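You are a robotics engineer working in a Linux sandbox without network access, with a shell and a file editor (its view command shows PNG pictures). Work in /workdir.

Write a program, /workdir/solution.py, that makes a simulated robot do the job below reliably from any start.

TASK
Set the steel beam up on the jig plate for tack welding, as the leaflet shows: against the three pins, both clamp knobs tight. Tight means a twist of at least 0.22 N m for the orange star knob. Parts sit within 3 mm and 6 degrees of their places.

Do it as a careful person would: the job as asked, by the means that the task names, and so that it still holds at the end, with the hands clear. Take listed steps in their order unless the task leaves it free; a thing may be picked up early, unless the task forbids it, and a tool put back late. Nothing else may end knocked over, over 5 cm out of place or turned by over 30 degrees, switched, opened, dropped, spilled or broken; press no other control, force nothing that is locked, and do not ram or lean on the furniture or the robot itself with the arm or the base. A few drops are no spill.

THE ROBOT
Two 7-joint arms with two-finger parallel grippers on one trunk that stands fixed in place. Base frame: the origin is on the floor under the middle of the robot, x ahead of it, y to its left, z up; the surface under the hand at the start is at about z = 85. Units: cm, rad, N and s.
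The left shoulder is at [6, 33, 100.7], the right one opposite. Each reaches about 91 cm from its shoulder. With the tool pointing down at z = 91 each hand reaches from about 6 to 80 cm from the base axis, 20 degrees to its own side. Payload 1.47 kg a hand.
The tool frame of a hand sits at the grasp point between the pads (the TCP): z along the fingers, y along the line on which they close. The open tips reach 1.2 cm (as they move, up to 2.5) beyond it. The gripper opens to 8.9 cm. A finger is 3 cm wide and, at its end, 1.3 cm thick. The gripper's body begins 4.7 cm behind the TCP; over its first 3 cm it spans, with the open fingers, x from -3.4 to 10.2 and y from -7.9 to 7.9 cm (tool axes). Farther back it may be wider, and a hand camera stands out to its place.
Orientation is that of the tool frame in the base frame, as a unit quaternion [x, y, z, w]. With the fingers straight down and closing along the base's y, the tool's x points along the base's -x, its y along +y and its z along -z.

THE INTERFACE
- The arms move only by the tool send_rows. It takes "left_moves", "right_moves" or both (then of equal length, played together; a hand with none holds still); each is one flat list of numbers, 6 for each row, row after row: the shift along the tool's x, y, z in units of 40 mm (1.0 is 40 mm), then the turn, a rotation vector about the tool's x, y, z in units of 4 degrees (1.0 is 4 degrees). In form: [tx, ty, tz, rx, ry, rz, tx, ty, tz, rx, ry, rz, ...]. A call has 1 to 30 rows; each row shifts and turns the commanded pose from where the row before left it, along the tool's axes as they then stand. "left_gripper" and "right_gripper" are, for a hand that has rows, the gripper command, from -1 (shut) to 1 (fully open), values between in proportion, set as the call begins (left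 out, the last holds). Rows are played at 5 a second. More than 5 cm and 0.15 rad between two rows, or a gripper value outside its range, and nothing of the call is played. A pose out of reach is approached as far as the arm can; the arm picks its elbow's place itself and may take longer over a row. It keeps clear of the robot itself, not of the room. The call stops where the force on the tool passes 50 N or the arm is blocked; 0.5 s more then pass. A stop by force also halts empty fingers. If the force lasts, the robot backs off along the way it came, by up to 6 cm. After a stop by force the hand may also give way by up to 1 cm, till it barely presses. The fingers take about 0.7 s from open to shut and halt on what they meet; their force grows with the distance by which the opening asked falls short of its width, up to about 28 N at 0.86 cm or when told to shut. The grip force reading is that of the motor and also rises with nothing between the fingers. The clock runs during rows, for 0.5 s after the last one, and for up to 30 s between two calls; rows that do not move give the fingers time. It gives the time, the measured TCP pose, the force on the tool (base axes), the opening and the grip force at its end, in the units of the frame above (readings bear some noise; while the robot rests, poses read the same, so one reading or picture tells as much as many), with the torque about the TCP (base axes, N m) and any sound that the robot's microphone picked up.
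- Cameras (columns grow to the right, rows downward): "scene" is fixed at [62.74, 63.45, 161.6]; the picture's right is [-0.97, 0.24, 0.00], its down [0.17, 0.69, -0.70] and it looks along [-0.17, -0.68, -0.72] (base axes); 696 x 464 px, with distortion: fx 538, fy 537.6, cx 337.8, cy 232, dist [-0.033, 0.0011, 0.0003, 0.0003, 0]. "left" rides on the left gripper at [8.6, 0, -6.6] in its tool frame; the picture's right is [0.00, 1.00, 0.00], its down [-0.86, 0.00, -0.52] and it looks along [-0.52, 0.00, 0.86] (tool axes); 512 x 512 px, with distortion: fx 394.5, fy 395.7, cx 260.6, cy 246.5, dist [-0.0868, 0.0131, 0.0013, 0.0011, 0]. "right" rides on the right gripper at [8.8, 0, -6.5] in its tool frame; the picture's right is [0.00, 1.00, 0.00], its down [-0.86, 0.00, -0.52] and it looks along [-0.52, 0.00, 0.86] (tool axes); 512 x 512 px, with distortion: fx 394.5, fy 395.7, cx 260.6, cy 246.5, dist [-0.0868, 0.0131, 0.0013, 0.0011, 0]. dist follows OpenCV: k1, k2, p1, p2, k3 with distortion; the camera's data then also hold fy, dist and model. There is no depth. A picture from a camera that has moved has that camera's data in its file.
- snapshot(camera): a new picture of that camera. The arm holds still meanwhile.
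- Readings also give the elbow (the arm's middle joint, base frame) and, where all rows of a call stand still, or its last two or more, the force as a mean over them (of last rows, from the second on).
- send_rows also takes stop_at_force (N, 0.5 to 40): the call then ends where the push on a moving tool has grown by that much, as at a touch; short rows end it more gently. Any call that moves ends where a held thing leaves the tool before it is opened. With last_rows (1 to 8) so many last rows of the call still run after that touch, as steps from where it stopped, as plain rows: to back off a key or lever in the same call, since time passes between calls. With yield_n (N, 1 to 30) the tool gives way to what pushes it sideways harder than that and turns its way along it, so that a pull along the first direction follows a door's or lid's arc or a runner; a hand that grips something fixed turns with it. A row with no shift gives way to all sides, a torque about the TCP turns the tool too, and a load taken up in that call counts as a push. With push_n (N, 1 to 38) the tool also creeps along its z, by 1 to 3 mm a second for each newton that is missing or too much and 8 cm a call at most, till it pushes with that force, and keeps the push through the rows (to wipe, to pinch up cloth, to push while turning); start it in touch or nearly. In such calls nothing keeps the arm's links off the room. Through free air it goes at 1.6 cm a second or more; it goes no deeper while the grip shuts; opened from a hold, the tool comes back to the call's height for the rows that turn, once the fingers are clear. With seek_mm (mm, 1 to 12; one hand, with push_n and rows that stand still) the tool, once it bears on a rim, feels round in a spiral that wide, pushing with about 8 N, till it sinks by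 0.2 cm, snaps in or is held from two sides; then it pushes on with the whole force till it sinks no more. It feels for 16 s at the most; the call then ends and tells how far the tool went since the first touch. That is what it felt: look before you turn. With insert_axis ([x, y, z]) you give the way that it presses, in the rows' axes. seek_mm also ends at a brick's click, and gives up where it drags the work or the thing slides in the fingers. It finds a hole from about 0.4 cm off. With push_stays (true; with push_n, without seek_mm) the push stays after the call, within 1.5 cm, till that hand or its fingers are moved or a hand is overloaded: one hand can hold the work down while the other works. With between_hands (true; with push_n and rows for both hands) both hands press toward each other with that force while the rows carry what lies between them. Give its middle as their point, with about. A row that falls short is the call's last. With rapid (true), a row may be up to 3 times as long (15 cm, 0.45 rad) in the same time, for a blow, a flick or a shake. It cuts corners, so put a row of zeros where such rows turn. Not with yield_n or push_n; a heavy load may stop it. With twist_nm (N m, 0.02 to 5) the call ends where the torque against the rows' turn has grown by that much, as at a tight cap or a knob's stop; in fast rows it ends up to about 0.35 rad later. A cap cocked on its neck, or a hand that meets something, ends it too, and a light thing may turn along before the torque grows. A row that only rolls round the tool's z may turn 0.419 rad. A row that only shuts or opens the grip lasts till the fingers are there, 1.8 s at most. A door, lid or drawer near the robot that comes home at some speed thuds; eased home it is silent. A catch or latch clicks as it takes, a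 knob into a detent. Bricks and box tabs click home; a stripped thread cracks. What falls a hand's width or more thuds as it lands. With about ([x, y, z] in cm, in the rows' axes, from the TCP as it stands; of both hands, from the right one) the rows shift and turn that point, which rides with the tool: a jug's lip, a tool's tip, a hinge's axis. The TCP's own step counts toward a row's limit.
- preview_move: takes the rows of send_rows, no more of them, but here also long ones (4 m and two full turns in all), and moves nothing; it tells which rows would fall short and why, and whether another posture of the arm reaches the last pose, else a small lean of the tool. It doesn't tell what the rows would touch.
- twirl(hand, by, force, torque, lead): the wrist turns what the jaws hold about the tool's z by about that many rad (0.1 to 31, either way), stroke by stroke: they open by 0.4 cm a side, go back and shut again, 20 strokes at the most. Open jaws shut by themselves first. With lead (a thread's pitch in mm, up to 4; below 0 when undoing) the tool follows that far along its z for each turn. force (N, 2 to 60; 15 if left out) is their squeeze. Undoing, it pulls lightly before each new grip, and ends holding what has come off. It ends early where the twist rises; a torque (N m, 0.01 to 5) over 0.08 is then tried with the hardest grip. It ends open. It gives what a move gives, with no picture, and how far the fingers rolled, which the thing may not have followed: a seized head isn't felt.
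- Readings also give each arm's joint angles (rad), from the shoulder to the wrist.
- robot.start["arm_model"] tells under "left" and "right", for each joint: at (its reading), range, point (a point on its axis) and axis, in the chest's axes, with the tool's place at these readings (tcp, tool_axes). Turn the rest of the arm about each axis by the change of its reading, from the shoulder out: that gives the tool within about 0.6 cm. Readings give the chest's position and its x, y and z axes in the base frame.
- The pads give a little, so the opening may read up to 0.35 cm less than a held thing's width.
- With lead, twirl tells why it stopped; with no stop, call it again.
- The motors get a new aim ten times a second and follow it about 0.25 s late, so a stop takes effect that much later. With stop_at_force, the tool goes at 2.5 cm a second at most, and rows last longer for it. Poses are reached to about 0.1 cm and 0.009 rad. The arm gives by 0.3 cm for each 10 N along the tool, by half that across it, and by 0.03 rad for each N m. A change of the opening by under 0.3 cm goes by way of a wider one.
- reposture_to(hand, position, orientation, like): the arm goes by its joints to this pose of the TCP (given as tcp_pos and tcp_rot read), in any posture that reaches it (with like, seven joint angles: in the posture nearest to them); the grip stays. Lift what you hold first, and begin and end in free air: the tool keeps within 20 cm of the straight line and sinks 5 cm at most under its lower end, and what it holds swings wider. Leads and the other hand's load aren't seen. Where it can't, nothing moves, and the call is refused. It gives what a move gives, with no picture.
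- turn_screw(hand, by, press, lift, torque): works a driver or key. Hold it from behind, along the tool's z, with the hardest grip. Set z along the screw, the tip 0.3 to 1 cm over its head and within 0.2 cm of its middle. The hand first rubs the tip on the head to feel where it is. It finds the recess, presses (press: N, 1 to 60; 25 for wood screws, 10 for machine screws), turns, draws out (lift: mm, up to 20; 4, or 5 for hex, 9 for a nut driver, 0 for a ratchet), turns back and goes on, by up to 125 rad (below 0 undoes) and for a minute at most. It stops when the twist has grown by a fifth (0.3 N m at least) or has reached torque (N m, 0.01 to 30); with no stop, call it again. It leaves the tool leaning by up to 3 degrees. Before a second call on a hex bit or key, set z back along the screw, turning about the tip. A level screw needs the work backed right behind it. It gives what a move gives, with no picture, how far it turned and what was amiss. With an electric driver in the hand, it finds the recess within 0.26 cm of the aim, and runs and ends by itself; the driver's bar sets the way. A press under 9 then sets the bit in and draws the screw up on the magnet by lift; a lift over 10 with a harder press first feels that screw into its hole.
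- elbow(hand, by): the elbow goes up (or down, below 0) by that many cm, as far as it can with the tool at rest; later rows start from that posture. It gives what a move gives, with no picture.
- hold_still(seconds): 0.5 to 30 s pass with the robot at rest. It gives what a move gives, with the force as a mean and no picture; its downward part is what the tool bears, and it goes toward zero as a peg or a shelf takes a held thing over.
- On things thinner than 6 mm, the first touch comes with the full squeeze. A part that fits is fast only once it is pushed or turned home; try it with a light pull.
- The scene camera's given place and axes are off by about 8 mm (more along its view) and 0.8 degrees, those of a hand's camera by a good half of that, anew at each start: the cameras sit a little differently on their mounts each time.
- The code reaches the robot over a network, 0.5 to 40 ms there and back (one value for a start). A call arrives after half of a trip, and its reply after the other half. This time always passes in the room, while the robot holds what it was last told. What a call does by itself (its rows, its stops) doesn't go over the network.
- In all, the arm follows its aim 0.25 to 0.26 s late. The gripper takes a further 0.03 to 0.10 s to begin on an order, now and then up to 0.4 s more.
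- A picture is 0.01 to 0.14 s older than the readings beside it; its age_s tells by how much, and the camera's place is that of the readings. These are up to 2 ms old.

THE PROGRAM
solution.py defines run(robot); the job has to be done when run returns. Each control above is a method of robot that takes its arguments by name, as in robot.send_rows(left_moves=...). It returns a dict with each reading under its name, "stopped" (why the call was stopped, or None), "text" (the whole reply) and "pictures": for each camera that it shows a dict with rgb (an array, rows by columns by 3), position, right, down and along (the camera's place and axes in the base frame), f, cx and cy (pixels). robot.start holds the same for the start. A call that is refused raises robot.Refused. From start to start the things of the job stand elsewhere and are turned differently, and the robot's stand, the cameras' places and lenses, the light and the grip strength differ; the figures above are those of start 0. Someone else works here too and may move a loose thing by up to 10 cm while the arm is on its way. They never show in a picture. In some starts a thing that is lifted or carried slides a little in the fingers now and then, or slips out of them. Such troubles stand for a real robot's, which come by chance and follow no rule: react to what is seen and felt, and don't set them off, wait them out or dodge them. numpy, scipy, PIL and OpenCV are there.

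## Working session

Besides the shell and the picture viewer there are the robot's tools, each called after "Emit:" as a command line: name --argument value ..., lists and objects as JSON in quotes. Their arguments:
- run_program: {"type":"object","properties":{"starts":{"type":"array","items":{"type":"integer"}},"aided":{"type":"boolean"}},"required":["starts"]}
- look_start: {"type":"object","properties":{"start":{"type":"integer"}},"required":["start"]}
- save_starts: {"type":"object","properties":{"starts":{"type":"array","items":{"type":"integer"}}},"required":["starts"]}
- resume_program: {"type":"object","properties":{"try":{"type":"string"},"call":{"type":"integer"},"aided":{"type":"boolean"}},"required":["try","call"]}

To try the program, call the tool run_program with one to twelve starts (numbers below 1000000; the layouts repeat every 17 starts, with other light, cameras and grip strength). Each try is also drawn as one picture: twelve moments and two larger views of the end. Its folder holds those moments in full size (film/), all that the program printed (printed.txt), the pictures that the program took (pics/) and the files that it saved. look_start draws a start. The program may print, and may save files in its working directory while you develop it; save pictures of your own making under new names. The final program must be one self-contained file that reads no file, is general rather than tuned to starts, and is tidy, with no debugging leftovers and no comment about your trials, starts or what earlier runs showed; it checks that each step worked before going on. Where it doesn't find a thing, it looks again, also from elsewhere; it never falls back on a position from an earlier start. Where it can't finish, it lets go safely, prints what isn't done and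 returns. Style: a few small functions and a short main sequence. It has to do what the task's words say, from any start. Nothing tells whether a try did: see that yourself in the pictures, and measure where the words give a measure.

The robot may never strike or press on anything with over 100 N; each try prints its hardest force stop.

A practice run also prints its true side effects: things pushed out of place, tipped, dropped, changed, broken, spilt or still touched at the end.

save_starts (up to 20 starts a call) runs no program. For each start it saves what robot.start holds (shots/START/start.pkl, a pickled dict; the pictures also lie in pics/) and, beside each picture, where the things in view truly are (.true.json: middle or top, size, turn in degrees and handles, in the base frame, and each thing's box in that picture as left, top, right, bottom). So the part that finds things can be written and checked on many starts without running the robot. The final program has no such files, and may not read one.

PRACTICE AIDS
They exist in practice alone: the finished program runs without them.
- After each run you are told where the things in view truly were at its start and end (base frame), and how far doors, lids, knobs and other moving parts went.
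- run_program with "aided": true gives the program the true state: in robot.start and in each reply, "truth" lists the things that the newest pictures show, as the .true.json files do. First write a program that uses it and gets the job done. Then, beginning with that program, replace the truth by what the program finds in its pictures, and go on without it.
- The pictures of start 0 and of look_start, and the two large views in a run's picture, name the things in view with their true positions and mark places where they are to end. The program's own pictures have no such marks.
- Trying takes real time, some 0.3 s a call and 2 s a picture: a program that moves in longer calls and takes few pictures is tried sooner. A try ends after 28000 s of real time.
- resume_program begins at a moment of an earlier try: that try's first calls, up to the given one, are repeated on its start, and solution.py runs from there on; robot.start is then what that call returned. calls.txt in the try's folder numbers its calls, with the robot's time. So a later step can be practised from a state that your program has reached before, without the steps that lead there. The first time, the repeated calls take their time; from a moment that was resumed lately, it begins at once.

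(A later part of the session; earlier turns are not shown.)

```bash
cd /workdir/dev; cat src/f_* src/g_*
```

```text
# ---------------------------------------------------------------- how to get a part into the hand

PLAY = 1.2  # how much wider than a part the fingers open


@dataclass
class Handling:
    """How a kind of part is held, laid down and set in."""
    width: float
    yaws: tuple
    pinches: list  # from above, each as a cost, a point between the pads and the fingertips' least height
    pitches: tuple
    others: list  # from any side, each as a width, the axis along which the fingers close and a point
    rests: list  # the tilts in which it lies still
    entries: tuple  # the heights above its seat at which it must be in line
    slack: float = 0.2  # from how far above its seat it sinks in by itself
    short: float = 0.0  # how far above its seat the fingers must let go
    sways: tuple = (0,)  # how far it can lean in its holder


def pinches_along(axis, width, xs=(0,), ys=(0,), zs=(0,)):
    return [(width, axis, point) for point in grid(xs, ys, zs)]


PITCHES = (0, 7, 14, 20, 26, 32, -7, -14, -20)
UPRIGHT = np.eye(4)
HANDLING = {
    PIN: Handling(2.46, (0,), [(0, 0, 0, 1.8, 0.6)], PITCHES,
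                  pinches_along("y", 2.46, zs=[1.5]) + pinches_along("z", 4.4, ys=(-0.5, 0.5), zs=[0.8]),
                  [UPRIGHT, turn(y=90)], entries=(1.4,), slack=0.6),
    POST: Handling(2.3, (0,), [(0, 0, 0, 1.2, 0.3), (1, 0, 0, 1.4, 0.9)], PITCHES,
                   pinches_along("y", 2.3, zs=[1.0]) + pinches_along("z", 4.15, ys=(-0.5, 0.5), zs=[0.68]),
                   [UPRIGHT, turn(y=90)], entries=(1.4,), slack=0.6),
    WIDE: Handling(5.6, (0,), [(abs(x), x, 0, 0.3, 0.06) for x in (0, -1.5, 1.5)], (0, 7, -7, 14, -14),
                   pinches_along("y", 5.6, (-3, 0, 3), zs=[0.3]) + pinches_along("z", 0.6, (-3, 0, 3), [1.5], [0.3]),
                   [UPRIGHT], entries=(0.3,)),
    WEB: Handling(0.6, (0,), [(abs(x), x, 0, 3.5, 1.8) for x in (0, -1.5, 1.5)], (0, 14, -14, 26, -26),
                  pinches_along("z", 5.45, (-2.85, 2.85), zs=[2.22]) + pinches_along("z", 4.95, zs=[2.47])
                  + pinches_along("y", 0.6, (-3, 0, 3), zs=(1.2, 3.3)),
                  [turn(x=90), turn(x=-90)], entries=(0.5,), sways=(0, 5, -5, 9, -9, 12, -12)),
    GUSSET: Handling(0.6, (90,), [(0, 0, 0, 3.9, 3.3)], PITCHES + (38, 44, 50),
                     pinches_along("y", 5.4, zs=[0.5]) + pinches_along("z", 4.4, zs=[2.2])
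                     + pinches_along("x", 0.6, zs=[3.3]) + pinches_along("x", 0.6, ys=(-1.4, 1.4), zs=[1.2]),
                     [turn(y=90), turn(y=-90)], entries=(4.5, 2.3), short=1.35),
    STRAP: Handling(2.16, (90, -90), [(0, 0, -0.9, 0.5, -0.5), (1, 0, -0.9, 0.5, 0.1), (1.5, 0, 0.6, 0.5, -0.5)],
                    PITCHES + (38, 44),
                    pinches_along("x", 2.16, ys=(-4.8, -0.9), zs=[0.5]) + pinches_along("z", 1.0, ys=(-4.8, -0.9), zs=[0.5]),
                    [turn(x=8.3), turn(x=180), turn(y=90), turn(y=-90)], entries=(1.6,), slack=0.45),
    KNOB: Handling(3.35, (0,), [(0, 0, 0, 2.0, 0.5)], PITCHES,
                   pinches_along("y", 3.35, zs=[1.9]) + pinches_along("x", 3.45, zs=[1.9]),
                   [UPRIGHT, turn(x=53), turn(x=90)], entries=(0.7,)),
    NARROW: Handling(2.78, (0,), [(abs(x), x, 0, 0.3, -0.5) for x in (0, -1.5, 1.5)] + [(1, 0, 0, 0.3, 0.06)], (0, 7, -7, 14, -14),
                     pinches_along("y", 2.78, (-4, 0, 4), zs=[0.3]) + pinches_along("z", 0.6, (-4, 0, 4), zs=[0.3]),
                     [UPRIGHT], entries=(0.5,)),
}


def holds_from_above(handling):
    for (cost, *point, low), yaw, pitch in itertools.product(handling.pinches, handling.yaws, handling.pitches):
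        a = np.radians(pitch)
        depth = (point[2] - low - 1.55 * abs(np.sin(a))) / np.cos(a) - tip_depth(handling.width)
        yield Hold(handling.width, shift(*point) @ turn(z=yaw) @ DOWN @ turn(y=pitch) @ shift(z=depth), cost, True)


def holds_from_any_side(shape):
    closing = {"x": turn(z=90), "y": UPRIGHT, "z": turn(x=90)}
    for (width, axis, point), pitch, side, (cost, past) in itertools.product(
            HANDLING[shape].others, range(0, 360, 15), (0, 180), ((1, 0.9), (1.5, 0.24), (3, -0.12))):
        tool = shift(*point) @ closing[axis] @ turn(y=pitch) @ turn(z=side) @ shift(z=past - tip_depth(width))
        pads = carry(tool, grid(np.arange(-1.5, 1.6, 0.3), [width / 2 - 0.25, 0.25 - width / 2], [tip_depth(width) - 0.45]))
        if (depth_outside(pads, shape.solids).reshape(-1, 2).min(0).max() < 0
                and depth_outside(carry(inv(tool), shape.cloud), open_hand(width).solids).min() > 0.3):
            yield Hold(width, tool, cost + 0.2 * norm(point - shape.centre), shape in (PIN, POST, KNOB) and axis != "z")


@functools.cache
def holds_for(shape):
    """All the distinct ways in which the hand can hold a kind of part."""
    holds, known = [], set()
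    for hold in (*holds_from_above(HANDLING[shape]), *holds_from_any_side(shape)):
        if tuple(hold.tool.round(3).flat) not in known:
            known.update(tuple(tool.round(3).flat) for tool in shape.symmetries @ hold.tool)
            holds.append(hold)
    return holds


@functools.cache
def open_hand(width):
    """The hand, opened for a part of some width, and as far forward as its fingers come when they shut."""
    return Thing(hand_shape(width + PLAY), shift(z=tip_depth(width) - tip_depth(width + PLAY)))


def stances(arm, relief, poses, holds, rise):
    """What it costs an arm to hold a part and to lift it, for each of some poses and each hold."""
    tools = poses[:, None] @ np.array([hold.tool for hold in holds])
    lean, roll = np.degrees(np.arccos(-tools[..., 2, 2].clip(-1, 1))), arm.roll(tools)
    spare = np.minimum(arm.spare_reach(tools), arm.spare_reach(raised(tools, rise)))
    costs = (lean / 20 + 4 * abs(tools[..., 2, 1]) + 0.5 * (2 - spare).clip(0) + (abs(roll - 180) - 130).clip(0) / 30
             + abs(roll - arm.roll(arm.pose)) / 400 + [hold.cost for hold in holds])
    costs[(lean > 65) | (abs(tools[..., 2, 1]) > 0.75) | (spare < 0.4) | (abs(roll - 180) > 169 - lean / 2)] = np.inf
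    widths = np.array([hold.width for hold in holds])
    for width in set(widths):
        hand = open_hand(width)
        for points, margin, penalty in ((hand.corners, 0, np.inf),
                                        (hand.cloud, 0, np.inf), (hand.cloud, 0.2, 2), (hand.cloud, 0.6, 1.5)):
            tried = (costs < np.inf) & (widths == width)
            costs[tried] += np.where(relief.depths(carry(tools[tried], points), margin).max(1) > 0, penalty, 0)
    return costs


def best_way_round(arm, relief, shape, pose, hold, rise):
    """The pose, turned as the shape's symmetry allows, at which the arm has the hold best; with its cost."""
    costs = stances(arm, relief, pose @ shape.symmetries, [hold], rise)[:, 0]
    return costs.min(), pose @ shape.symmetries[costs.argmin()]


def sixths(costs):
    """From stances 15 degrees apart: by how many sixths of a turn, up to four, the hand can go clockwise from each."""
    free = np.cumprod([np.roll(costs < np.inf, n, 0) for n in range(17)], 0).sum(0)
    return (free - 1).clip(0) // 4


def seat_stances(arm, relief, shape, seat, holds, lenient=False):
    """The ways round in which a part can go on its seat, and what it costs to set it in so with each hold."""
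    handling = HANDLING[shape]
    poses = seat @ (PIN if shape is KNOB else shape).symmetries
    low, high = (handling.short + 0.3,) * 2 if lenient else (handling.short, handling.entries[0] + 0.4)
    costs = stances(arm, relief, raised(poses, low), holds, high - low)
    if shape is KNOB:
        costs += np.array([np.inf, 0.6, 0.3, 0.1, 0])[sixths(costs)] + [8 * (hold.tool[2, 2] > -0.998) for hold in holds]
    return poses, costs


def free_spots(bench, relief, shape, rests, count):
    """Poses in which a part can lie on the board with room round it.

    A long part may lie on the rails; a short one keeps off the holders' holes and the board's rim.
    """
    board, spots, long = bench.board.pose, [], shape.radius > 8
    holes = Relief(Thing(s, board @ holder) for s in (PIN, POST, WEB, GUSSET) for holder in HOLDERS[s] if shape.radius < 4)
    low, high = ((-17, -15.5), (17, 15.5)) if long else ((-15, -10), (15, 13.5))
    for _ in range(200 * count):
        pose = shift(*bench.dice.uniform(-14, 14, 2)) @ turn(z=15 * bench.dice.integers(24)) @ rests[len(spots) % len(rests)]
        corners = carry(pose, shape.corners)
        if ((corners[:, :2] > low) & (corners[:, :2] < high)).all():
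            pose = board @ raised(pose, -corners[:, 2].min())
            cloud = carry(pose, np.vstack([shape.cloud, (shape.cloud + shape.centre) / 2]))
            if max(relief.depths(cloud, 0.8).max(), holes.depths(cloud).max()) < (0.95 if long else 0.05):
                spots.append(raised(pose, relief.depths(cloud).max()))
        if len(spots) == count:
            break
    return spots


@dataclass
class Handover:
    """The left hand's hold, and the poses of the part at which it can take it from the right, the best first."""
    hold: Hold
    poses: np.ndarray


@functools.cache
def poses_in_the_air():
    poses = np.tile(np.eye(4), (4000, 1, 1))
    poses[:, :3, :3] = Rotation.random(len(poses), 0).as_matrix()
    return poses


def meetings(bench, shape, holds):
    """Poses of a part over the board at which the two hands can have these holds on it, with the least cost."""
    poses = shift(*carry(bench.board.pose, (-2, -4, 19))) @ poses_in_the_air() @ shift(*-shape.centre)
    costs = 0
    for arm, hold in zip(bench.arms, holds):
        tools = poses @ hold.tool
        awry = np.degrees(np.arccos(tools[:, :3, 2] @ unit(np.array([0.3, -0.6 * arm.outward, -0.75]))))
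        swing = abs(arm.roll(tools) - 180)
        costs = costs + (awry / 40) ** 2 + (swing / 120) ** 2 + 100 * ((awry > 65) | (swing > 130) | (arm.spare_reach(tools) < 2))
    order = np.argsort(costs)[:6]
    return costs[order[0]], poses[order]


def best_handover(bench, shape, giving, takings):
    """The cheapest handover from a hold of the right hand to one of some holds of the left, with its cost."""
    best, giver = (np.inf, None), open_hand(giving.width)
    for (cost, hold), symmetry in itertools.product(takings, shape.symmetries):
        taking, taker = Hold(hold.width, symmetry @ hold.tool), open_hand(hold.width)
        if cost < best[0] and angle(taking.tool[:3, 2], giving.tool[:3, 2]) > 60:
            room = gap(Thing(giver.shape, giving.tool @ giver.pose), Thing(taker.shape, taking.tool @ taker.pose))
            if room > 0.4:
                effort, poses = meetings(bench, shape, (taking, giving))
                if effort < 100:
                    best = min(best, (cost + effort + 2 * max(0, 1.2 - room), Handover(taking, poses)), key=lambda b: b[0])
    return best


def straddle(part, relief, tool, band):
    """Centres the hand across the top band of a part and lowers it as far as it can go.

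    Gives the pose, the width between the pads and how deep the part is between them.
    """
    local = carry(inv(tool), part.cloud)
    local = local[abs(local[:, 0]) < 1.5]
    across = local[local[:, 2] < local[:, 2].min() + band, 1]
    width = round(float(np.clip(np.ptp(across), 0.6, 7.6)), 1)
    tool = tool @ shift(y=(across.min() + across.max()) / 2)
    tool = raised(tool, relief.depths(carry(tool, open_hand(width).cloud), 0.2).max() + 0.08)
    x, y, z = carry(inv(tool), part.cloud).T
    return tool, width, (tip_depth(width) - z[(abs(x) < 1.5) & (abs(y) < (width + PLAY) / 2)]).max(initial=0)


def rough_hold(bench, part):
    """The arm and the pinch from above that get the most of an awkwardly lying part between the pads."""
    relief, options = bench.relief(), []
    points = np.vstack([part.centre, part.cloud[::len(part.cloud) // 10]])
    for arm, point in itertools.product(bench.arms, points):
        above = arm.within_reach(arm.join(np.r_[point + 4 * UP, 0, 0, 180]))
        for band in (9, 1.5):
            pinches = [straddle(part, relief, moved(above, -4 * UP) @ turn(z=spin), band) for spin in range(-150, 151, 15)]
            narrowest = min(width for _, width, _ in pinches)
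            options += [(0.6 * width - 0.5 * narrowest - min(depth, 2) + 0.15 * norm(point - part.centre)
                         + angle(tool[:3, 2], -UP) / 20 + 0.3 * bench.failures * bench.dice.random(),
                         arm, Hold(width, inv(part.pose) @ tool, rough=True))
                        for tool, width, depth in pinches if depth > 0.3 and arm.spare_reach(tool) > 0.4]
    if not options:
        raise Trouble(f"there is no way to get hold of the {part.shape.name}")
    note('rough', [(c, a.side, h.width, a.split(part.pose @ h.tool)) for c, a, h in [min(options, key=lambda option: option[0])]])  #dbg
    return min(options, key=lambda option: option[0])[1:]


def plan_move(bench, part, seat):
    """The first move on the cheapest way to a hold of the left hand in which a part can be set on its seat.

    Gives the arm, its hold, the part's pose as it is taken, and what follows: nothing, a handover, or a spot to lay it on.
    """
    shape, handling, holds, relief = part.shape, HANDLING[part.shape], holds_for(part.shape), bench.relief(part)
    doubt = bench.failures * bench.dice.random((2, len(holds)))

    def table(poses, rise):
        return doubt + [[stances(arm, relief, p @ shape.symmetries, holds, rise).min(0) for arm in bench.arms] for p in poses]

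    sways = handling.sways if part.pose[2, 2] > 0.999 else (0,)
    starts = [part.pose @ about((0, 0, 0.2), turn(x=sway)) for sway in sways]
    now = table(starts, 1.7) + np.abs(sways)[:, None, None] / 6
    onward, then = np.full(doubt.shape, np.inf), np.full(doubt.shape, None)
    onward[0] = np.where([hold.final for hold in holds], seat_stances(bench.left, relief, shape, seat, holds)[1].min(0), np.inf)
    if (now + onward).min() == np.inf and now.min() < np.inf:
        spots = free_spots(bench, relief, shape, handling.rests, 48)
        there = table(spots, 1) if spots else now[:1] + np.inf
        if shape.folds in (1, 2):
            takings = sorted(((c + 6, h) for c, h in zip(onward[0], holds) if c < np.inf), key=lambda t: t[0])[:10]
            for i in np.flatnonzero(np.minimum(now.min(0), there.min(0))[1] < 7):
                onward[1, i], then[1, i] = best_handover(bench, shape, holds[i], takings)
        for _ in range(3):
            via = there + (there + onward).min((1, 2), keepdims=True) + 3
            for i, j in np.argwhere(via.min(0) < onward):
                onward[i, j], then[i, j] = via[:, i, j].min(), spots[via[:, i, j].argmin()]
    if (now + onward).min() == np.inf:
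        return *rough_hold(bench, part), part.pose, None
    start, i, j = np.unravel_index((now + onward).argmin(), now.shape)
    taken = best_way_round(bench.arms[i], relief, shape, starts[start], holds[j], 1.7)[1]
    note('plan', shape.name, bench.arms[i].side, (now + onward).min(), 'width', holds[j].width, 'final' * holds[j].final, bench.arms[i].split(taken @ holds[j].tool), type(then[i, j]).__name__)  #dbg
    return bench.arms[i], holds[j], taken, then[i, j]
# ---------------------------------------------------------------- taking, passing on and laying down

IN_HAND = np.array([0.3, 0.03, 0.3, 0.003, 0.05, 0.005])


def clear_of(part, tool, width, height):
    """The pose, drawn upward along the pads till the fingertips are that high above a part."""
    way = unit(UP - tool[2, 1] * tool[:3, 1])
    tips = carry(tool, open_hand(width).corners)[:, 2].min()
    return moved(tool, way * (part.corners[:, 2].max() + height - tips) / way[2])


def close_on(arm, part, hold, tool):
    """Moves the open fingers over a part and shuts them."""
    touched = arm.go(tool, 0.6, stop_at_force=8)
    if touched and norm((arm.pose - tool)[:3, 3]) > 0.4 and not hold.rough:
        raise Trouble(f"the fingers met something beside the {part.shape.name}")
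    for _ in range(2):
        if norm(arm.force) < 4 and not touched and norm((arm.pose - tool)[:3, 3]) > 0.12:
            arm.play([tool])
    if touched:
        arm.slide(0.15 * UP)
    off = inv(tool) @ arm.pose
    arm.set_opening(0)
    note('gripped', off[:3, 3], arm.opening, arm.force, bool(touched))  #dbg
    if arm.opening < 0.25 or (abs(arm.opening - hold.width) > 0.4 and not hold.rough):
        raise Trouble(f"the fingers did not close on the {part.shape.name}")
    width = round(min(arm.opening, 7.6), 1) if hold.rough else hold.width
    arm.load, arm.hold = part, Hold(width, hold.tool @ shift(off[0, 3], 0, off[2, 3]), rough=hold.rough)


def grasp(bench, arm, part, hold, taken):
    """Grips a part; the left hand takes a last look at it first."""
    tool = inv(part.pose) @ taken @ hold.tool
    bench.travel(arm, clear_of(part, part.pose @ tool, hold.width, 3), hold.width + PLAY)
    if arm is bench.left:
        view, before = arm.look(), part.centre
        found = follow(bench, [part], [view], RESTING * 0.1, 0) or follow(bench, [part], [view], RESTING, 20)
        note('take', part.shape.name, part.centre - before, bench.score([part], [view]))  #dbg
        show(view, bench.things)  #dbg
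        if not found:
            raise Trouble(f"the {part.shape.name} is not where it was")
        if norm(part.centre - before) > 0.2:
            arm.go(clear_of(part, part.pose @ tool, hold.width, 1.5), 2)
    close_on(arm, part, hold, part.pose @ tool)


def take(bench, arm, part, hold, taken):
    """Grips a part and draws it out of its holder, or up from where it lies."""
    grasp(bench, arm, part, hold, taken)
    if arm.slide(2 * (taken[:3, 2] if taken[2, 2] > 0.95 else UP), 0.5, stop_at_force=25):
        raise Trouble(f"the {part.shape.name} does not come free")


def let_go(arm):
    """Opens the fingers and lifts them off the part."""
    part, arm.load = arm.load, None
    arm.set_opening(arm.hold.width + PLAY)
    arm.go(clear_of(part, arm.pose, arm.hold.width, 1.5), 1.5)


def slides(view, part, pads, others):
    """The likeliest poses to which a part may have slid and swung between the pads."""
    offsets, found = grid(np.arange(-1.2, 1.3, 0.1), [0], np.arange(-1, 1.9, 0.1)) @ pads[:3, :3].T, []
    for pitch in range(-48, 49, 4):
        swung = Thing(part.shape, pads @ turn(y=pitch) @ inv(pads) @ part.pose)
        points, _, normals = view.trace(swung, others)
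        if len(points) > 8:
            scores = view.edge_score(view.project(carry(swung.pose, points) + offsets[:, None]), normals)
            found.append((scores.max(), moved(swung.pose, offsets[scores.argmax()])))
    return [pose for _, pose in sorted(found, key=lambda f: -f[0])[:10]]


def check_load(bench, arm, view):
    """Measures how the part sits in the fingers; tells whether it has slid far."""
    part, pads = arm.load, arm.pose @ shift(z=1.5)
    others = [t for t in bench.things if t is not part] + [bench.right.hand]

    def fitted(pose, handicap):
        seen = Thing(part.shape, pose)
        align([seen], [view], others, IN_HAND, frame=pads, capture=0 if handicap else 6)
        return agreement([seen], [view], others) - handicap, seen

    fits = [fitted(part.pose, 0)]
    if fits[0][0] < 0.55:
        fits += [fitted(pose, 0.1) for pose in slides(view, part, pads, others)]
    score, seen = max(fits, key=lambda f: f[0])
    shown = view.shows(part.cloud)
    change = norm(view.project(seen.cloud) - view.project(part.cloud), axis=1) @ shown / max(shown.sum(), 1)
    note('load', (inv(arm.pose) @ (seen.pose - part.pose))[:3, 3], np.degrees(rotvec(inv(arm.pose) @ seen.pose @ arm.hold.tool)), 'px', change, bench.score([part], [view]), score)  #dbg
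    show(view, bench.things)  #dbg
    if change < 4 or score < 0.35:
        return False
    far = norm(seen.corners - part.corners, axis=1).max() > 0.7
    part.pose, arm.hold = seen.pose, Hold(arm.hold.width, inv(seen.pose) @ arm.pose)
    return far


def lower(arm, pose, beyond=0.5):
    """Lowers the load till it bears on something; tells how far above a pose that is."""
    stopped = arm.slide((pose[2, 3] - arm.load.pose[2, 3] - beyond) * UP, 0.2, stop_at_force=7)
    note('lower', arm.load.pose[:3, 3] - pose[:3, 3], arm.force, bool(stopped))  #dbg
    return arm.load.pose[2, 3] - pose[2, 3]


def lay_down(bench, arm, spot):
    """Lays the load on a spot, gently."""
    part = arm.load
    spot = best_way_round(arm, bench.relief(part), part.shape, spot, arm.hold, 1)[1]
    note('lay down', carry(inv(bench.board.pose), spot[:3, 3]), arm.split(spot @ arm.hold.tool))  #dbg
    bench.travel(arm, raised(spot, arm.hold.room + 0.8) @ arm.hold.tool)
    if arm is bench.left and not arm.hold.rough:
        check_load(bench, arm, arm.look())
    if not arm.go(raised(spot, 1) @ arm.hold.tool, 0.5, stop_at_force=7):
        lower(arm, spot, 4)
    let_go(arm)
    part.pose = shift(*(part.pose - spot)[:2, 3]) @ spot


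def put_away(bench, arm):
    """Lays the load anywhere on the board, as flat as the hold allows."""
    shape, relief, as_it_is = arm.load.shape, bench.relief(arm.load), [shift(*-arm.load.pose[:3, 3]) @ arm.load.pose]
    for rests, lift in ((HANDLING[shape].rests, 0), (as_it_is, 0.2), (as_it_is, 2))[arm.hold.rough:]:
        spots = [raised(spot, lift) for spot in free_spots(bench, relief, shape, rests, 30)]
        costs = [best_way_round(arm, relief, shape, spot, arm.hold, 1)[0] for spot in spots]
        if min(costs, default=np.inf) < np.inf:
            return lay_down(bench, arm, spots[np.argmin(costs)])
    arm.slide(-15 * UP, 0.5, stop_at_force=7)
    return let_go(arm)


def hand_over(bench, handover):
    """The right hand holds its load out over the board, and the left takes it."""
    left, right = bench.arms
    part, hold = right.load, handover.hold
    bench.travel(right, handover.poses[0] @ right.hold.tool)
    note('handover', right.split(right.pose), left.split(part.pose @ hold.tool))  #dbg
    bench.travel(left, part.pose @ hold.tool @ shift(z=-9), hold.width + PLAY)
    if check_load(bench, right, left.look()):
        if gap(right.hand, Thing(open_hand(hold.width).shape, part.pose @ hold.tool)) < 0.2:
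            raise Trouble(f"the {part.shape.name} has swung too far in the fingers")
        left.go(part.pose @ hold.tool @ shift(z=-9), 2)
    left.go(part.pose @ hold.tool @ shift(z=-5), 2)
    close_on(left, part, hold, part.pose @ hold.tool)
    right.load = None
    right.set_opening(right.hold.width + PLAY)
    right.go(right.pose @ shift(z=-12), 2)
    bench.park(right)


def fetch(bench, part, seat):
    """Gets a part into the left hand, held so that it can be set on its seat."""
    for _ in range(6):
        arm, hold, taken, then = plan_move(bench, part, seat)
        if arm is bench.right:
            bench.park(bench.left)
        take(bench, arm, part, hold, taken)
        if hold.rough:
            put_away(bench, arm)
        elif then is None:
            return
        elif isinstance(then, Handover):
            return hand_over(bench, then)
        else:
            lay_down(bench, arm, then)
        if arm is bench.right:
            bench.park(arm)
        if examine(bench, part) < LIKELY:
            break
    raise Trouble(f"the {part.shape.name} does not lie as it should")
```

```bash
cd /workdir/dev; cat src/h_* src/i_*; cat devtail.py force.py; cat sub.py; cat lg
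```

```text
# ---------------------------------------------------------------- drawing the plate within reach

HOOK = 2.4  # the fingers' opening round a stud
MOST_PULLS = 7


@functools.cache
def needed_tools(step):
    """The tool poses in the plate's frame of which one must be in reach for a step."""
    poses, lean = raised(step.place, HANDLING[step.shape].entries[0] + 0.4) @ step.shape.symmetries, 1 if step.shape is KNOB else 27
    tools = np.concatenate([poses @ hold.tool for hold in holds_from_above(HANDLING[step.shape])])
    return tools[-tools[:, 2, 2] > np.cos(np.radians(lean))]


def shortfall(arm, plates, wanted):
    """For poses of the plate, by how much the tool poses that the job needs lack some spare reach, in all."""
    return sum((wanted - arm.spare_reach(plates[..., None, :, :] @ needed_tools(step)).max(-1)).clip(0)
               for step in STEPS if step.shape not in (PIN, POST))


def pulled(plate, stud, pull):
    """Where the plate gets to when a stud is pulled along; friction spread over its face resists its turning."""
    for _ in range(3):
        at = carry(plate, (*stud, 0))
        lever = at - plate[:3, 3]
        spin = np.cross(lever, pull / 3)[2] / (10 ** 2 + lever @ lever)
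        plate = moved(about(at, twist([0, 0, 0, 0, 0, spin])) @ plate, pull / 3)
    return plate


def plate_margins(bench, plates):
    """How much room the plate has beyond the needed toward the board, the other things near it and the bench's edge."""
    rim = carry(shift(z=-0.5), edge_points([rectangle((-12.5, 12.5), (-10, 10), 0)], 1.5)[0])
    points = carry(plates, rim).reshape(-1, 3)
    top, leaflet = bench.scenery
    near = [t for t in (bench.board, leaflet, *bench.loose()) if t.corners[:, 2].min() < plates[0, 2, 3] - 1.6]
    margins = [depth_outside(points, t.solids).reshape(len(plates), -1).min(1) - 0.8 for t in near]
    overhang = top.shape.corners[:, 1].min() - carry(inv(top.pose) @ plates, rim)[..., 1].min(1)
    return np.array(margins + [1.2 - overhang])


def plan_pull(bench):
    """The first of the few pulls on the studs that best bring the work within the left arm's reach."""
    arm, allowed = bench.left, plate_margins(bench, bench.plate.pose[None]).clip(max=0)

    def drawbacks(plates):
        margins = plate_margins(bench, plates)
        return 4 * shortfall(arm, plates, 1.2) + 0.4 * (2.8 - margins[0]).clip(0) + 100 * (margins < allowed).any(0)

    pulls = [(stud, length * way) for stud in STUDS for length in (1.5, 3, 5) for way in circle(1, 0, sides=18)]
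    front, best = [(0.0, bench.plate.pose, None)], (drawbacks(bench.plate.pose[None])[0], None)
    for _ in range(min(4, MOST_PULLS - bench.pulls)):
        tries = [(cost + 1.5 + 0.15 * norm(pull), pulled(plate, stud, pull), first or (stud, pull))
                 for cost, plate, first in front for stud, pull in pulls
                 if max(norm((carry(plate, (*stud, 0)) + s * pull - arm.shoulder)[:2]) for s in (0, 1)) < 80]
        if not tries:
            break
        plates = np.array([t[1] for t in tries])
        costs = np.array([t[0] for t in tries]) + drawbacks(plates)
        order = np.argsort(costs)
        _, distinct = np.unique(plates[order][:, :2, [0, 3]].dot(np.diag([12, 1])).round(), axis=0, return_index=True)
        front = [tries[i] for i in order[np.sort(distinct)[:14]] if costs[i] < 100]
        if costs[order[0]] < best[0]:
            best = (costs[order[0]], tries[order[0]][2])
    return best[1]


def over_stud(arm, stud, pull):
    """The pose of the hand round the top of a stud, with a pad toward the pull and leaning as far as the whole pull needs."""
    tools = [shift(*stud) @ turn(z=np.degrees(np.arctan2(pull[1], pull[0])) + side) @ DOWN @ shift(z=1 - tip_depth(HOOK))
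             for side in (90, -90)]
    tool = min(tools, key=lambda t: abs(arm.roll(t) - 180) + 0.2 * abs(arm.roll(t) - arm.roll(arm.pose)))
    for offset in (3 * UP, pull + unit(pull)):
        tool = moved(arm.within_reach(moved(tool, offset), stud + offset), -offset)
    return tool


def pull_stud(bench, stud, pull):
    """Puts the fingers over a stud and draws it along with one pad, making up for what the arm gives."""
    arm, way, bench.pulls = bench.left, unit(pull), bench.pulls + 1
    tool = over_stud(arm, carry(bench.plate.pose, (*stud, STUD_TOP - 1.2)), pull)
    bench.travel(arm, raised(tool, 4), HOOK)
    if not arm.go(tool, 0.6, stop_at_force=8):
        start, sent = arm.pose, 0
        for _ in range(3):
            left_to_go = (pull + 1.1 * way - (arm.pose - start)[:3, 3]) * [1, 1, 0]
            if norm(left_to_go) < 0.4 or arm.slide(left_to_go, 0.5):
                break
            sent += left_to_go
        note('pulled', arm.force, (arm.pose - start)[:3, 3], arm.split(arm.pose))  #dbg
        arm.slide((arm.pose - start)[:3, 3] - sent - 0.8 * way if norm(arm.force) > 15 else -0.8 * way, 0.6)
    arm.go(raised(arm.pose, 5), 2)
# ---------------------------------------------------------------- setting the parts in

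OFF_THE_PINS = np.array([0.4, -0.4, 0])
LEAD = 0.125  # of the studs' thread, per turn
TIGHT = 0.35  # N m


def follow_jig(bench, view):
    """Corrects the places of the plate and of the beam on it from a new view."""
    if not follow(bench, [bench.plate] + bench.fitted(PIN, POST, STRAP, KNOB), [view], RESTING * 0.1, 0):
        raise Trouble("the jig plate is not where it was")
    beam = bench.fitted(WIDE, *ON_BEAM)
    if beam and not follow(bench, beam, [view], RESTING * 0.1, 0):
        follow(bench, beam, [view], RESTING, 40)


def line_up(arm, pose):
    """Comes down on a pose in short steps, each of which takes out what the arm's friction left over."""
    for height in (0.85, 0.55, 0.3, 0.2, 0.15):
        tool = arm.within_reach(raised(pose, height) @ arm.hold.tool)
        touched = arm.play(arm.way(arm.pose, tool, 0.5) if arm.pose[2, 3] - tool[2, 3] > 1 else [tool], stop_at_force=7)
        if touched or (height < 0.6 and norm((arm.load.pose - pose)[:2, 3]) < 0.06):
            break
    note('lined up', arm.load.pose[:3, 3] - pose[:3, 3], np.degrees(rotvec(arm.load.pose @ inv(pose))), bool(touched))  #dbg
    return not touched


def bring(bench, step):
    """Carries the load over its seat and lines it up just short of going in; gives the seat, turned as the load is."""
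    arm, entries = bench.left, HANDLING[step.shape].entries
    for _ in range(3):
        poses, costs = seat_stances(arm, bench.relief(arm.load), step.shape, bench.seat(step), [arm.hold], lenient=True)
        if costs.min() == np.inf:
            raise Trouble(f"the {step.shape.name} cannot be set in as it is held")
        way_round = shift(*OFF_THE_PINS * (step.shape is WIDE)) @ inv(bench.seat(step)) @ poses[costs.argmin()]
        bench.travel(arm, raised(bench.seat(step) @ way_round, entries[0] + 1.3) @ arm.hold.tool)
        view = arm.look()
        follow_jig(bench, view)
        if not check_load(bench, arm, view):
            break
    seat = bench.seat(step) @ way_round
    all(line_up(arm, raised(seat, entry)) for entry in entries)
    return seat


def push_down(arm, **seek):
    arm.play([arm.pose] * (3 if seek else 8), push_n=10, insert_axis=(-arm.pose[2, :3]).tolist(), **seek)
    note('push', seek, arm.load.pose[:3, 3], arm.force)  #dbg


def goes_in(arm, seat):
    """Lowers the load into its seat, pushing and feeling for the way in if need be.

    Over the beam, which would be dragged along, it feels by lifting and coming down a little aside.
    """
    handling, start = HANDLING[arm.load.shape], arm.pose
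    goal, loose = raised(seat, handling.short + 0.5 * bool(handling.short)), arm.load.shape in ON_BEAM
    if lower(arm, goal) < handling.slack:
        return True
    push_down(arm, **{} if loose else {"seek_mm": 4})
    for offset in np.vstack([circle(r, 0.2, sides=4) for r in (0.16, 0.32)]) if loose else ():
        if lower(arm, goal) < handling.slack:
            return True
        arm.slide(0.4 * UP)
        arm.go(moved(start, seat[:3, :3] @ offset), 0.3, stop_at_force=7)
    return lower(arm, goal) < handling.slack


def insert(bench, step):
    arm = bench.left
    for _ in range(2):
        if goes_in(arm, bring(bench, step)):
            return
        arm.go(raised(arm.pose, HANDLING[step.shape].entries[0] + 0.5), 0.5, stop_at_force=25)
    raise Trouble(f"the {step.shape.name} does not go in")


def slide_to_pins(bench):
    """Slides the beam, by the held part, against the two side pins and then against the end pin."""
    arm, plate = bench.left, bench.plate.pose
    arm.slide(0.1 * UP)
    for direction in ((0, 1, 0), (-1, 0, 0)):
        way = plate[:3, :3] @ direction
        left_to_go = ((plate @ BEAM)[:3, 3] - arm.load.pose[:3, 3]) @ way
        stopped = arm.slide(way * (max(left_to_go, 0) + 0.5), 0.1, stop_at_force=10)
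        note('slide', (inv(plate) @ arm.load.pose)[:3, 3], arm.force, bool(stopped))  #dbg


def beam_is_home(bench):
    return mismatch(WIDE, bench.fitted(WIDE)[0].pose, bench.plate.pose @ BEAM) < 0.2


def push_beam_home(bench):
    """Takes the beam by its web, turns it square and slides it back against the pins."""
    arm, web, hold = bench.left, bench.fitted(WEB)[0], holds_for(WEB)[0]
    grasp(bench, arm, web, hold, best_way_round(arm, bench.relief(web), WEB, web.pose, hold, 0)[1])
    square = min(bench.plate.pose @ shift(*OFF_THE_PINS) @ BEAM @ WEB.symmetries, key=lambda p: norm(p - web.pose))
    arm.go(raised(square, web.pose[2, 3] - square[2, 3]) @ arm.hold.tool, 0.3, stop_at_force=20)
    slide_to_pins(bench)
    let_go(arm)
    for part in bench.fitted(WIDE, *ON_BEAM):
        part.pose = bench.plate.pose @ part.step.place


def twirl_down(arm):
    """Runs the held knob down its stud with the wrist alone; tells whether it got tight."""
    for _ in range(5):
        reply = arm.read(arm.robot.twirl(hand=arm.side, by=31, force=25, torque=TIGHT, lead=10 * LEAD))
        if "torque asked for" in (reply["stopped"] or ""):
            return True
    return False


def wind_down(bench, stud):
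    """Runs the held knob down its stud by strokes of a leaning hand; tells whether two in a row found it tight."""
    arm, knob, stops = bench.left, bench.left.load, 0
    first = shift(*stud[:2], knob.pose[2, 3]) @ turn(z=heading(knob.pose))
    span = 60 * max(1, sixths(stances(arm, bench.relief(knob), first @ PIN.symmetries, [arm.hold], 0))[0, 0])
    for _ in range(10 * 360 // span):
        start = arm.pose
        stopped = arm.play([about(stud, turn(z=-span * share)) @ start for share in eased(span / 6)],
                           twist_nm=TIGHT, push_n=4, insert_axis=(-start[2, :3]).tolist())
        went = (heading(start @ inv(arm.pose)) + 20) % 360 - 20
        note('stroke', went, arm.load.pose[:3, 3] - stud, arm.force, arm.torque, arm.opening, (stopped or '')[:60])  #dbg
        stops = stops + 1 if stopped and (went < 15 or not stops) else 0
        if stops == 2:
            return True
        arm.set_opening(arm.hold.width + PLAY)
        first = raised(first, max(-LEAD * went / 360, stud[2] - first[2, 3]))
        arm.play([first @ turn(z=-went * (1 - share)) @ arm.hold.tool for share in eased(went / 7.5)])
        arm.play([first @ arm.hold.tool])
        arm.set_opening(0)
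    return False


def tighten(bench, step):
    """Screws the held knob tight, and lets go of it."""
    arm = bench.left
    try:
        if not (twirl_down(arm) if angle(arm.pose[:3, 2], -UP) < 4 else wind_down(bench, bench.seat(step)[:3, 3])):
            raise Trouble("the star knob does not get tight")
    finally:
        let_go(arm)


def set_in(bench, step):
    """Sets the held part into its place, and lets go of it."""
    arm = bench.left
    if step.shape in (WIDE, KNOB):
        lower(arm, bring(bench, step))
    else:
        insert(bench, step)
    if step.shape in (WIDE, WEB):
        slide_to_pins(bench)
    tighten(bench, step) if step.shape is KNOB else let_go(arm)


def sits(bench, part, seat, views):
    """Tells whether some views show a part on its seat, and notes its pose if so."""
    guesses = [seat @ turn(z=a) for a in range(0, 60, 5)] if part.shape is KNOB else [seat]
    others = [t for t in bench.things if t is not part]
    seen = max((Thing(part.shape, guess) for guess in guesses), key=lambda guess: agreement([guess], views, others))
    align([seen], views, others, LOOSE * 0.2)
    off, score = inv(seat) @ seen.pose, agreement([seen], views, others)
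    note('confirm', part.shape.name, off[:3, 3], np.degrees(rotvec(off)), score)  #dbg
    show(views[0], others + [seen])  #dbg
    if score < 0.42 or norm(off[:3, 3]) > 0.3 or angle(off[:3, 2], UP) > 6:
        return False
    part.pose = seat @ turn(z=heading(off) * (part.shape in (KNOB, STRAP)))
    return True


def confirm(bench, part, step):
    """Checks that a part sits in its place: from where the hand is, and from two sides if that leaves doubt."""
    view = bench.left.look()
    follow_jig(bench, view)
    if not sits(bench, part, bench.seat(step), [view]):
        if not sits(bench, part, bench.seat(step), bench.views_of(part.centre, 17 + part.shape.radius, (110, 250))):
            raise Trouble(f"the {part.shape.name} does not sit in its place")
    part.step = step


def retighten(bench, knob, step):
    """Grips a knob that stands on its stud, and tightens it."""
    arm, holds = bench.left, list(holds_from_above(HANDLING[KNOB]))
    poses, costs = (table[::4] for table in seat_stances(arm, bench.relief(knob), KNOB, knob.pose, holds))
    i, j = np.unravel_index(costs.argmin(), costs.shape)
    if costs[i, j] == np.inf:
        raise Trouble("the star knob is out of reach")
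    grasp(bench, arm, knob, holds[j], poses[i])
    tighten(bench, step)


def fit(bench, step):
    """Does one step of the leaflet."""
    if step.shape is NARROW:
        relocate_jig(bench)
    seat = bench.seat(step)
    part = bench.at_work = min((p for p in bench.loose() if p.shape is step.shape), key=lambda p: norm((p.pose - seat)[:3, 3]))
    off = inv(seat) @ part.pose
    if step.shape is KNOB and norm(off[:2, 3]) < 0.3 and off[2, 3] < 1 and angle(off[:3, 2], UP) < 8:
        retighten(bench, part, step)
    elif mismatch(step.shape, seat, part.pose) > 0.3 or bench.failures > 2:
        fetch(bench, part, seat)
        set_in(bench, step)
    confirm(bench, part, step)


# ---------------------------------------------------------------- the job

def free_hands(bench):
    """Lays down what the hands hold, and opens them."""
    for arm in bench.arms:
        for _ in range(2):
            with contextlib.suppress(Trouble):
                if arm.load and not arm.load.step and arm.opening > 0.25:
                    put_away(bench, arm)
        arm.load = None
        arm.set_opening(min(arm.opening + PLAY, 8.9))


def recover(bench):
    """Frees the hands, and finds the jig, the board and the part that gave trouble anew."""
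    free_hands(bench)
    if bench.at_work in bench.loose():
        bench.forget(bench.at_work)
    bench.park(bench.right)
    relocate_jig(bench)
    relocate_board(bench)


def advance(bench, step):
    """Does what must come before a step, one thing at a time, and then the step."""
    if bench.last_seen or step.shape in bench.missing():
        search_bench(bench, [step.shape])
    elif shortfall(bench.left, bench.plate.pose, 0.5) and not bench.fitted(POST) and (pull := plan_pull(bench)):
        note('pull', pull, 'expect', pulled(bench.plate.pose, *pull)[:3, 3], heading(pulled(bench.plate.pose, *pull)))  #dbg
        pull_stud(bench, *pull)
        relocate_jig(bench)
    elif bench.fitted(WEB) and not bench.fitted(KNOB) and not beam_is_home(bench):
        relocate_jig(bench)
        note('beam off', (inv(bench.plate.pose @ BEAM) @ bench.fitted(WIDE)[0].pose)[:3, 3], heading(inv(bench.plate.pose) @ bench.fitted(WIDE)[0].pose))  #dbg
        if bench.fitted(WEB) and not beam_is_home(bench):
            push_beam_home(bench)
            relocate_jig(bench)
    else:
        fit(bench, step)


def work_through(bench):
    """Takes the steps in their order, going back to any that has come undone, and recovers from trouble."""
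    tries, failures, troubled = collections.Counter(), collections.Counter(), False
    while bench.to_do():
        step = bench.to_do()[0]
        tries[step], bench.failures = tries[step] + 1, failures[step]
        if tries[step] > 30 or failures[step] > 8:
            raise Trouble(f"the {step.shape.name} could not be set in")
        try:
            recover(bench) if troubled else advance(bench, step)
            troubled = False
        except (Trouble, bench.robot.Refused) as trouble:
            print(f"Trying again: {trouble}.")
            failures[step], troubled = failures[step] + 1, True


def check_work(bench):
    """Takes a last look at the jig from two sides."""
    views = relocate(bench, bench.plate, bench.fitted(*HOLDERS), 27)
    follow(bench, bench.fitted(WIDE, *ON_BEAM), views, RESTING * 0.3, 8)
    note('final', [bench.score([part], views) for part in bench.parts], mismatch(WIDE, bench.fitted(WIDE)[0].pose, bench.plate.pose @ BEAM))  #dbg
    if mismatch(WIDE, bench.fitted(WIDE)[0].pose, bench.plate.pose @ BEAM) > 0.3:
        raise Trouble("the beam has moved off the pins")


def prepare(bench):
    """Finds everything, starting afresh after trouble."""
    for _ in range(3):
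        try:
            return survey(bench)
        except Trouble as trouble:
            print(f"Looking again: {trouble}.")
    raise Trouble("the things for the job were not all found")


def run(robot):
    bench = Bench(robot)
    try:
        prepare(bench)
        work_through(bench)
        check_work(bench)
        print("The beam is set up against the pins and both knobs are tight.")
    except (Trouble, robot.Refused) as trouble:
        print(f"Stopped: {trouble}. Not set in: {', '.join(step.shape.name for step in bench.to_do()) or 'nothing'}.")
    with contextlib.suppress(Trouble, robot.Refused):
        free_hands(bench)
        bench.park(bench.left)


# ================= development wrapper =================
import pickle, time, traceback, base64, zlib
np.set_printoptions(precision=2, suppress=True, linewidth=200)
LOG = []
class Spy:
    def __init__(s, robot):
        s._r = robot; s.start = robot.start; s.Refused = robot.Refused; s.calls = 0; s.t = 0; s.t0 = time.time()
    def __getattr__(s, name):
        f = getattr(s._r, name)
        def g(**k):
            if time.time() - s.t0 > CAP: note('PRINT out of real time'); raise SystemExit
            r = f(**k); s.calls += 1; s.t = r.get('time_s', s.t); s.last = r
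            side = 'right' if ('right_moves' in k or k.get('hand') == 'right' or k.get('camera') == 'right') else 'left'
            extra = [l for l in r['text'].split('\n') if not l.split(':')[0].startswith(('left_', 'right_', 'time_s', 'chest', 'left joints allow', 'right joints allow'))]
            if name == 'snapshot': LOG.append('      #%d snapshot %s age %s' % (s.calls, k['camera'], r['pictures'][k['camera']].get('age_s')))
            elif name != 'preview_move':
                LOG.append('      #%d t%.1f %s n%d %s p%s F%s T%s w%.2f J%s e%.0f %s' % (s.calls, s.t, name, len(k.get(side + '_moves', [])) // 6, {a: b for a, b in k.items() if 'moves' not in a and a != 'camera'}, r[side + '_tcp_pos'], r[side + '_force'], r[side + '_wrist_torque'], r[side + '_gripper_width'], np.round(r[side + '_joint angles'], 1).tolist(), r[side + '_elbow'][2], '' if name == 'snapshot' else ' | '.join(extra).replace('the force on the tool changed by as much as was asked; the commanded pose now lies on the row\'s line, as far along as the tool got', 'touch')))
            return r
        return g
SPY = None
def _fmt(x):
    if isinstance(x, (float, np.floating)): return '%.2f' % x
    if isinstance(x, (list, tuple)): return '(' + ' '.join(map(_fmt, x)) + ')'
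    return str(x)
def note(*a): LOG.append(' '.join(map(_fmt, a)))
def show(view, things):
    im = cv2.resize(np.clip(view.colour[..., ::-1], 0, 255).astype(np.uint8), None, fx=2, fy=2, interpolation=cv2.INTER_CUBIC)
    for t in things:
        for p in view.trace(t, things)[1]: cv2.circle(im, tuple(np.rint(((p + .5) * 2 - .5) * 16).astype(int)), 14, (0, 0, 255), -1, cv2.LINE_AA, 4)
    cv2.imwrite('o%03d.jpg' % SPY.calls, im)
    pickle.dump(dict(truth=SPY.last.get('truth'), tool=view.tool, mount=view.mount, things=[(t.shape.name, t.pose, bool(t.step)) for t in things]), open('o%03d.pkl' % SPY.calls, 'wb'))
SHAPES = {s.name: s for s in (PLATE, BOARD, *HOLDERS)}
def save_state(bench, step):
    pack = lambda t: t and (t.shape.name, t.pose, t.step and STEPS.index(t.step), t.shape.corners)
    d = dict(step=step, calls=SPY.calls, mounts=[bench.left.mount, bench.right.mount], parts=[pack(t) for t in bench.parts], scenery=[pack(t) for t in bench.scenery], **{k: pack(getattr(bench, k)) for k in ('plate', 'board')})
    pickle.dump(d, open('state%02d.pkl' % step, 'wb'))
def load_state(bench, d):
    un = lambda t: t and Thing(SHAPES.get(t[0]) or slab_shape(t[0], t[3]), t[1], None if t[2] is None else STEPS[t[2]])
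    bench.left.mount[:], bench.right.mount[:] = d['mounts']; bench.parts = [un(t) for t in d['parts']]
    for k in ('plate', 'board'): setattr(bench, k, un(d[k]))
    bench.scenery = [un(t) for t in d['scenery']]
_run, _fit, _survey, _print = run, fit, survey, print
def print(*a):
    note('PRINT', *a); _print(*a)
    if sum(l.startswith('PRINT') for l in LOG) > PATIENCE or a[0].startswith('Looking'): raise SystemExit
def fit(bench, step):
    i = STEPS.index(step)
    note('=== step', i, step.shape.name, 'call', SPY.calls, 't', SPY.t, 'cpu', time.process_time())
    if not bench.failures: save_state(bench, i)
    if i >= STOP: raise SystemExit
    return _fit(bench, step)
def survey(bench):
    if STATE: SPY.calls = STATE['calls']; load_state(bench, STATE)
    else: _survey(bench)
def run(robot):
    global SPY
    SPY = Spy(robot); t0 = time.time()
    if STATE: SPY.start = dict(STATE_START, **robot.start)
    try: _run(SPY)
    except SystemExit: pass
    except Exception: note(traceback.format_exc()); _print(traceback.format_exc()[-400:])
    note('end t', SPY.t, 'calls', SPY.calls, 'real', time.time() - t0, 'cpu', time.process_time()); _print(LOG[-1])
    open('log.txt', 'w').write('\n'.join(LOG) + '\n')
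# forced drops (development only)
P_DROP = {PIN: .12, POST: .25, WIDE: .7, WEB: .7, GUSSET: .5, STRAP: .5, KNOB: .8, NARROW: .7}
F = dict(on=True, rows=None, done=set(), rng=None)
_play, _fit2, _survey2, _tighten = Arm.play, fit, survey, tighten
def survey(bench):
    _survey2(bench)
    F['rng'] = np.random.default_rng(int(abs(bench.plate.pose[0, 3]) * 1e6))
    F['on'] = not (norm(bench.plate.pose[:2, 3] - [78, 17.1]) < 1 and SPARE5)
    if F['on']: STEPS.insert(11, STEPS.pop())
def fit(bench, step):
    if F['on'] and step not in F['done']:
        F['done'].add(step)
        F['rows'] = int(F['rng'].integers(3, 26)) if F['rng'].random() < P_DROP[step.shape] else None
    try: return _fit2(bench, step)
    finally: F['rows'] = None
def play(self, poses, opening=None, **options):
    if self.load and F['rows'] is not None and opening is None and options.get('stop_at_force', 25) > 20:
        if len(poses) >= F['rows']:
            n, F['rows'] = F['rows'], None
            _play(self, poses[:max(n, 1)], **options)
            note('FORCED', self.load.shape.name, self.load.centre)
            _play(self, [self.pose], self.hold.width + 0.7)
            _play(self, [self.pose], 0)
            self.hold = Hold(round(self.opening, 1), self.hold.tool, rough=True)
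            raise Trouble('forced slip')
        F['rows'] -= len(poses)
    return _play(self, poses, opening, **options)
Arm.play = play
def tighten(bench, step):
    if F['on']: note('PRINT test done'); _print('test done'); raise SystemExit
    return _tighten(bench, step)
SPARE5 = False
def sub(p,*pairs):
    import glob
    p=glob.glob('/workdir/dev/src/'+p+'*')[0] if '.' not in p else p
    s=open(p).read()
    for a,b in zip(pairs[::2],pairs[1::2]):
        assert s.count(a)==1,(p,a,s.count(a)); s=s.replace(a,b)
    open(p,'w').write(s)
def between(p,a,b,new):
    import glob
    p=glob.glob('/workdir/dev/src/'+p+'*')[0] if '.' not in p else p
    s=open(p).read(); i=s.index(a); j=s.index(b,i+1) if b else len(s)
    open(p,'w').write(s[:i]+new+s[j:])
#!/bin/bash
# lg run from to : log with calls ; lg run : notes only
f=$(ls /workdir/runs/$1*/log.txt)
if [ -z "$2" ]; then grep -v '^      #\|^travel\|^follow\|^found' $f | cut -c1-200; else sed -n "/$2/,/${3:-^end t}/p" $f | grep -v ' snapshot ' | sed 's/ J\[[^]]*\]//; s/send_rows //; s/^ *//; s/\(\.[0-9][0-9]\)[0-9][0-9]*/\1/g; s/left_gripper/g/' | cut -c1-${4:-220}; fi
```

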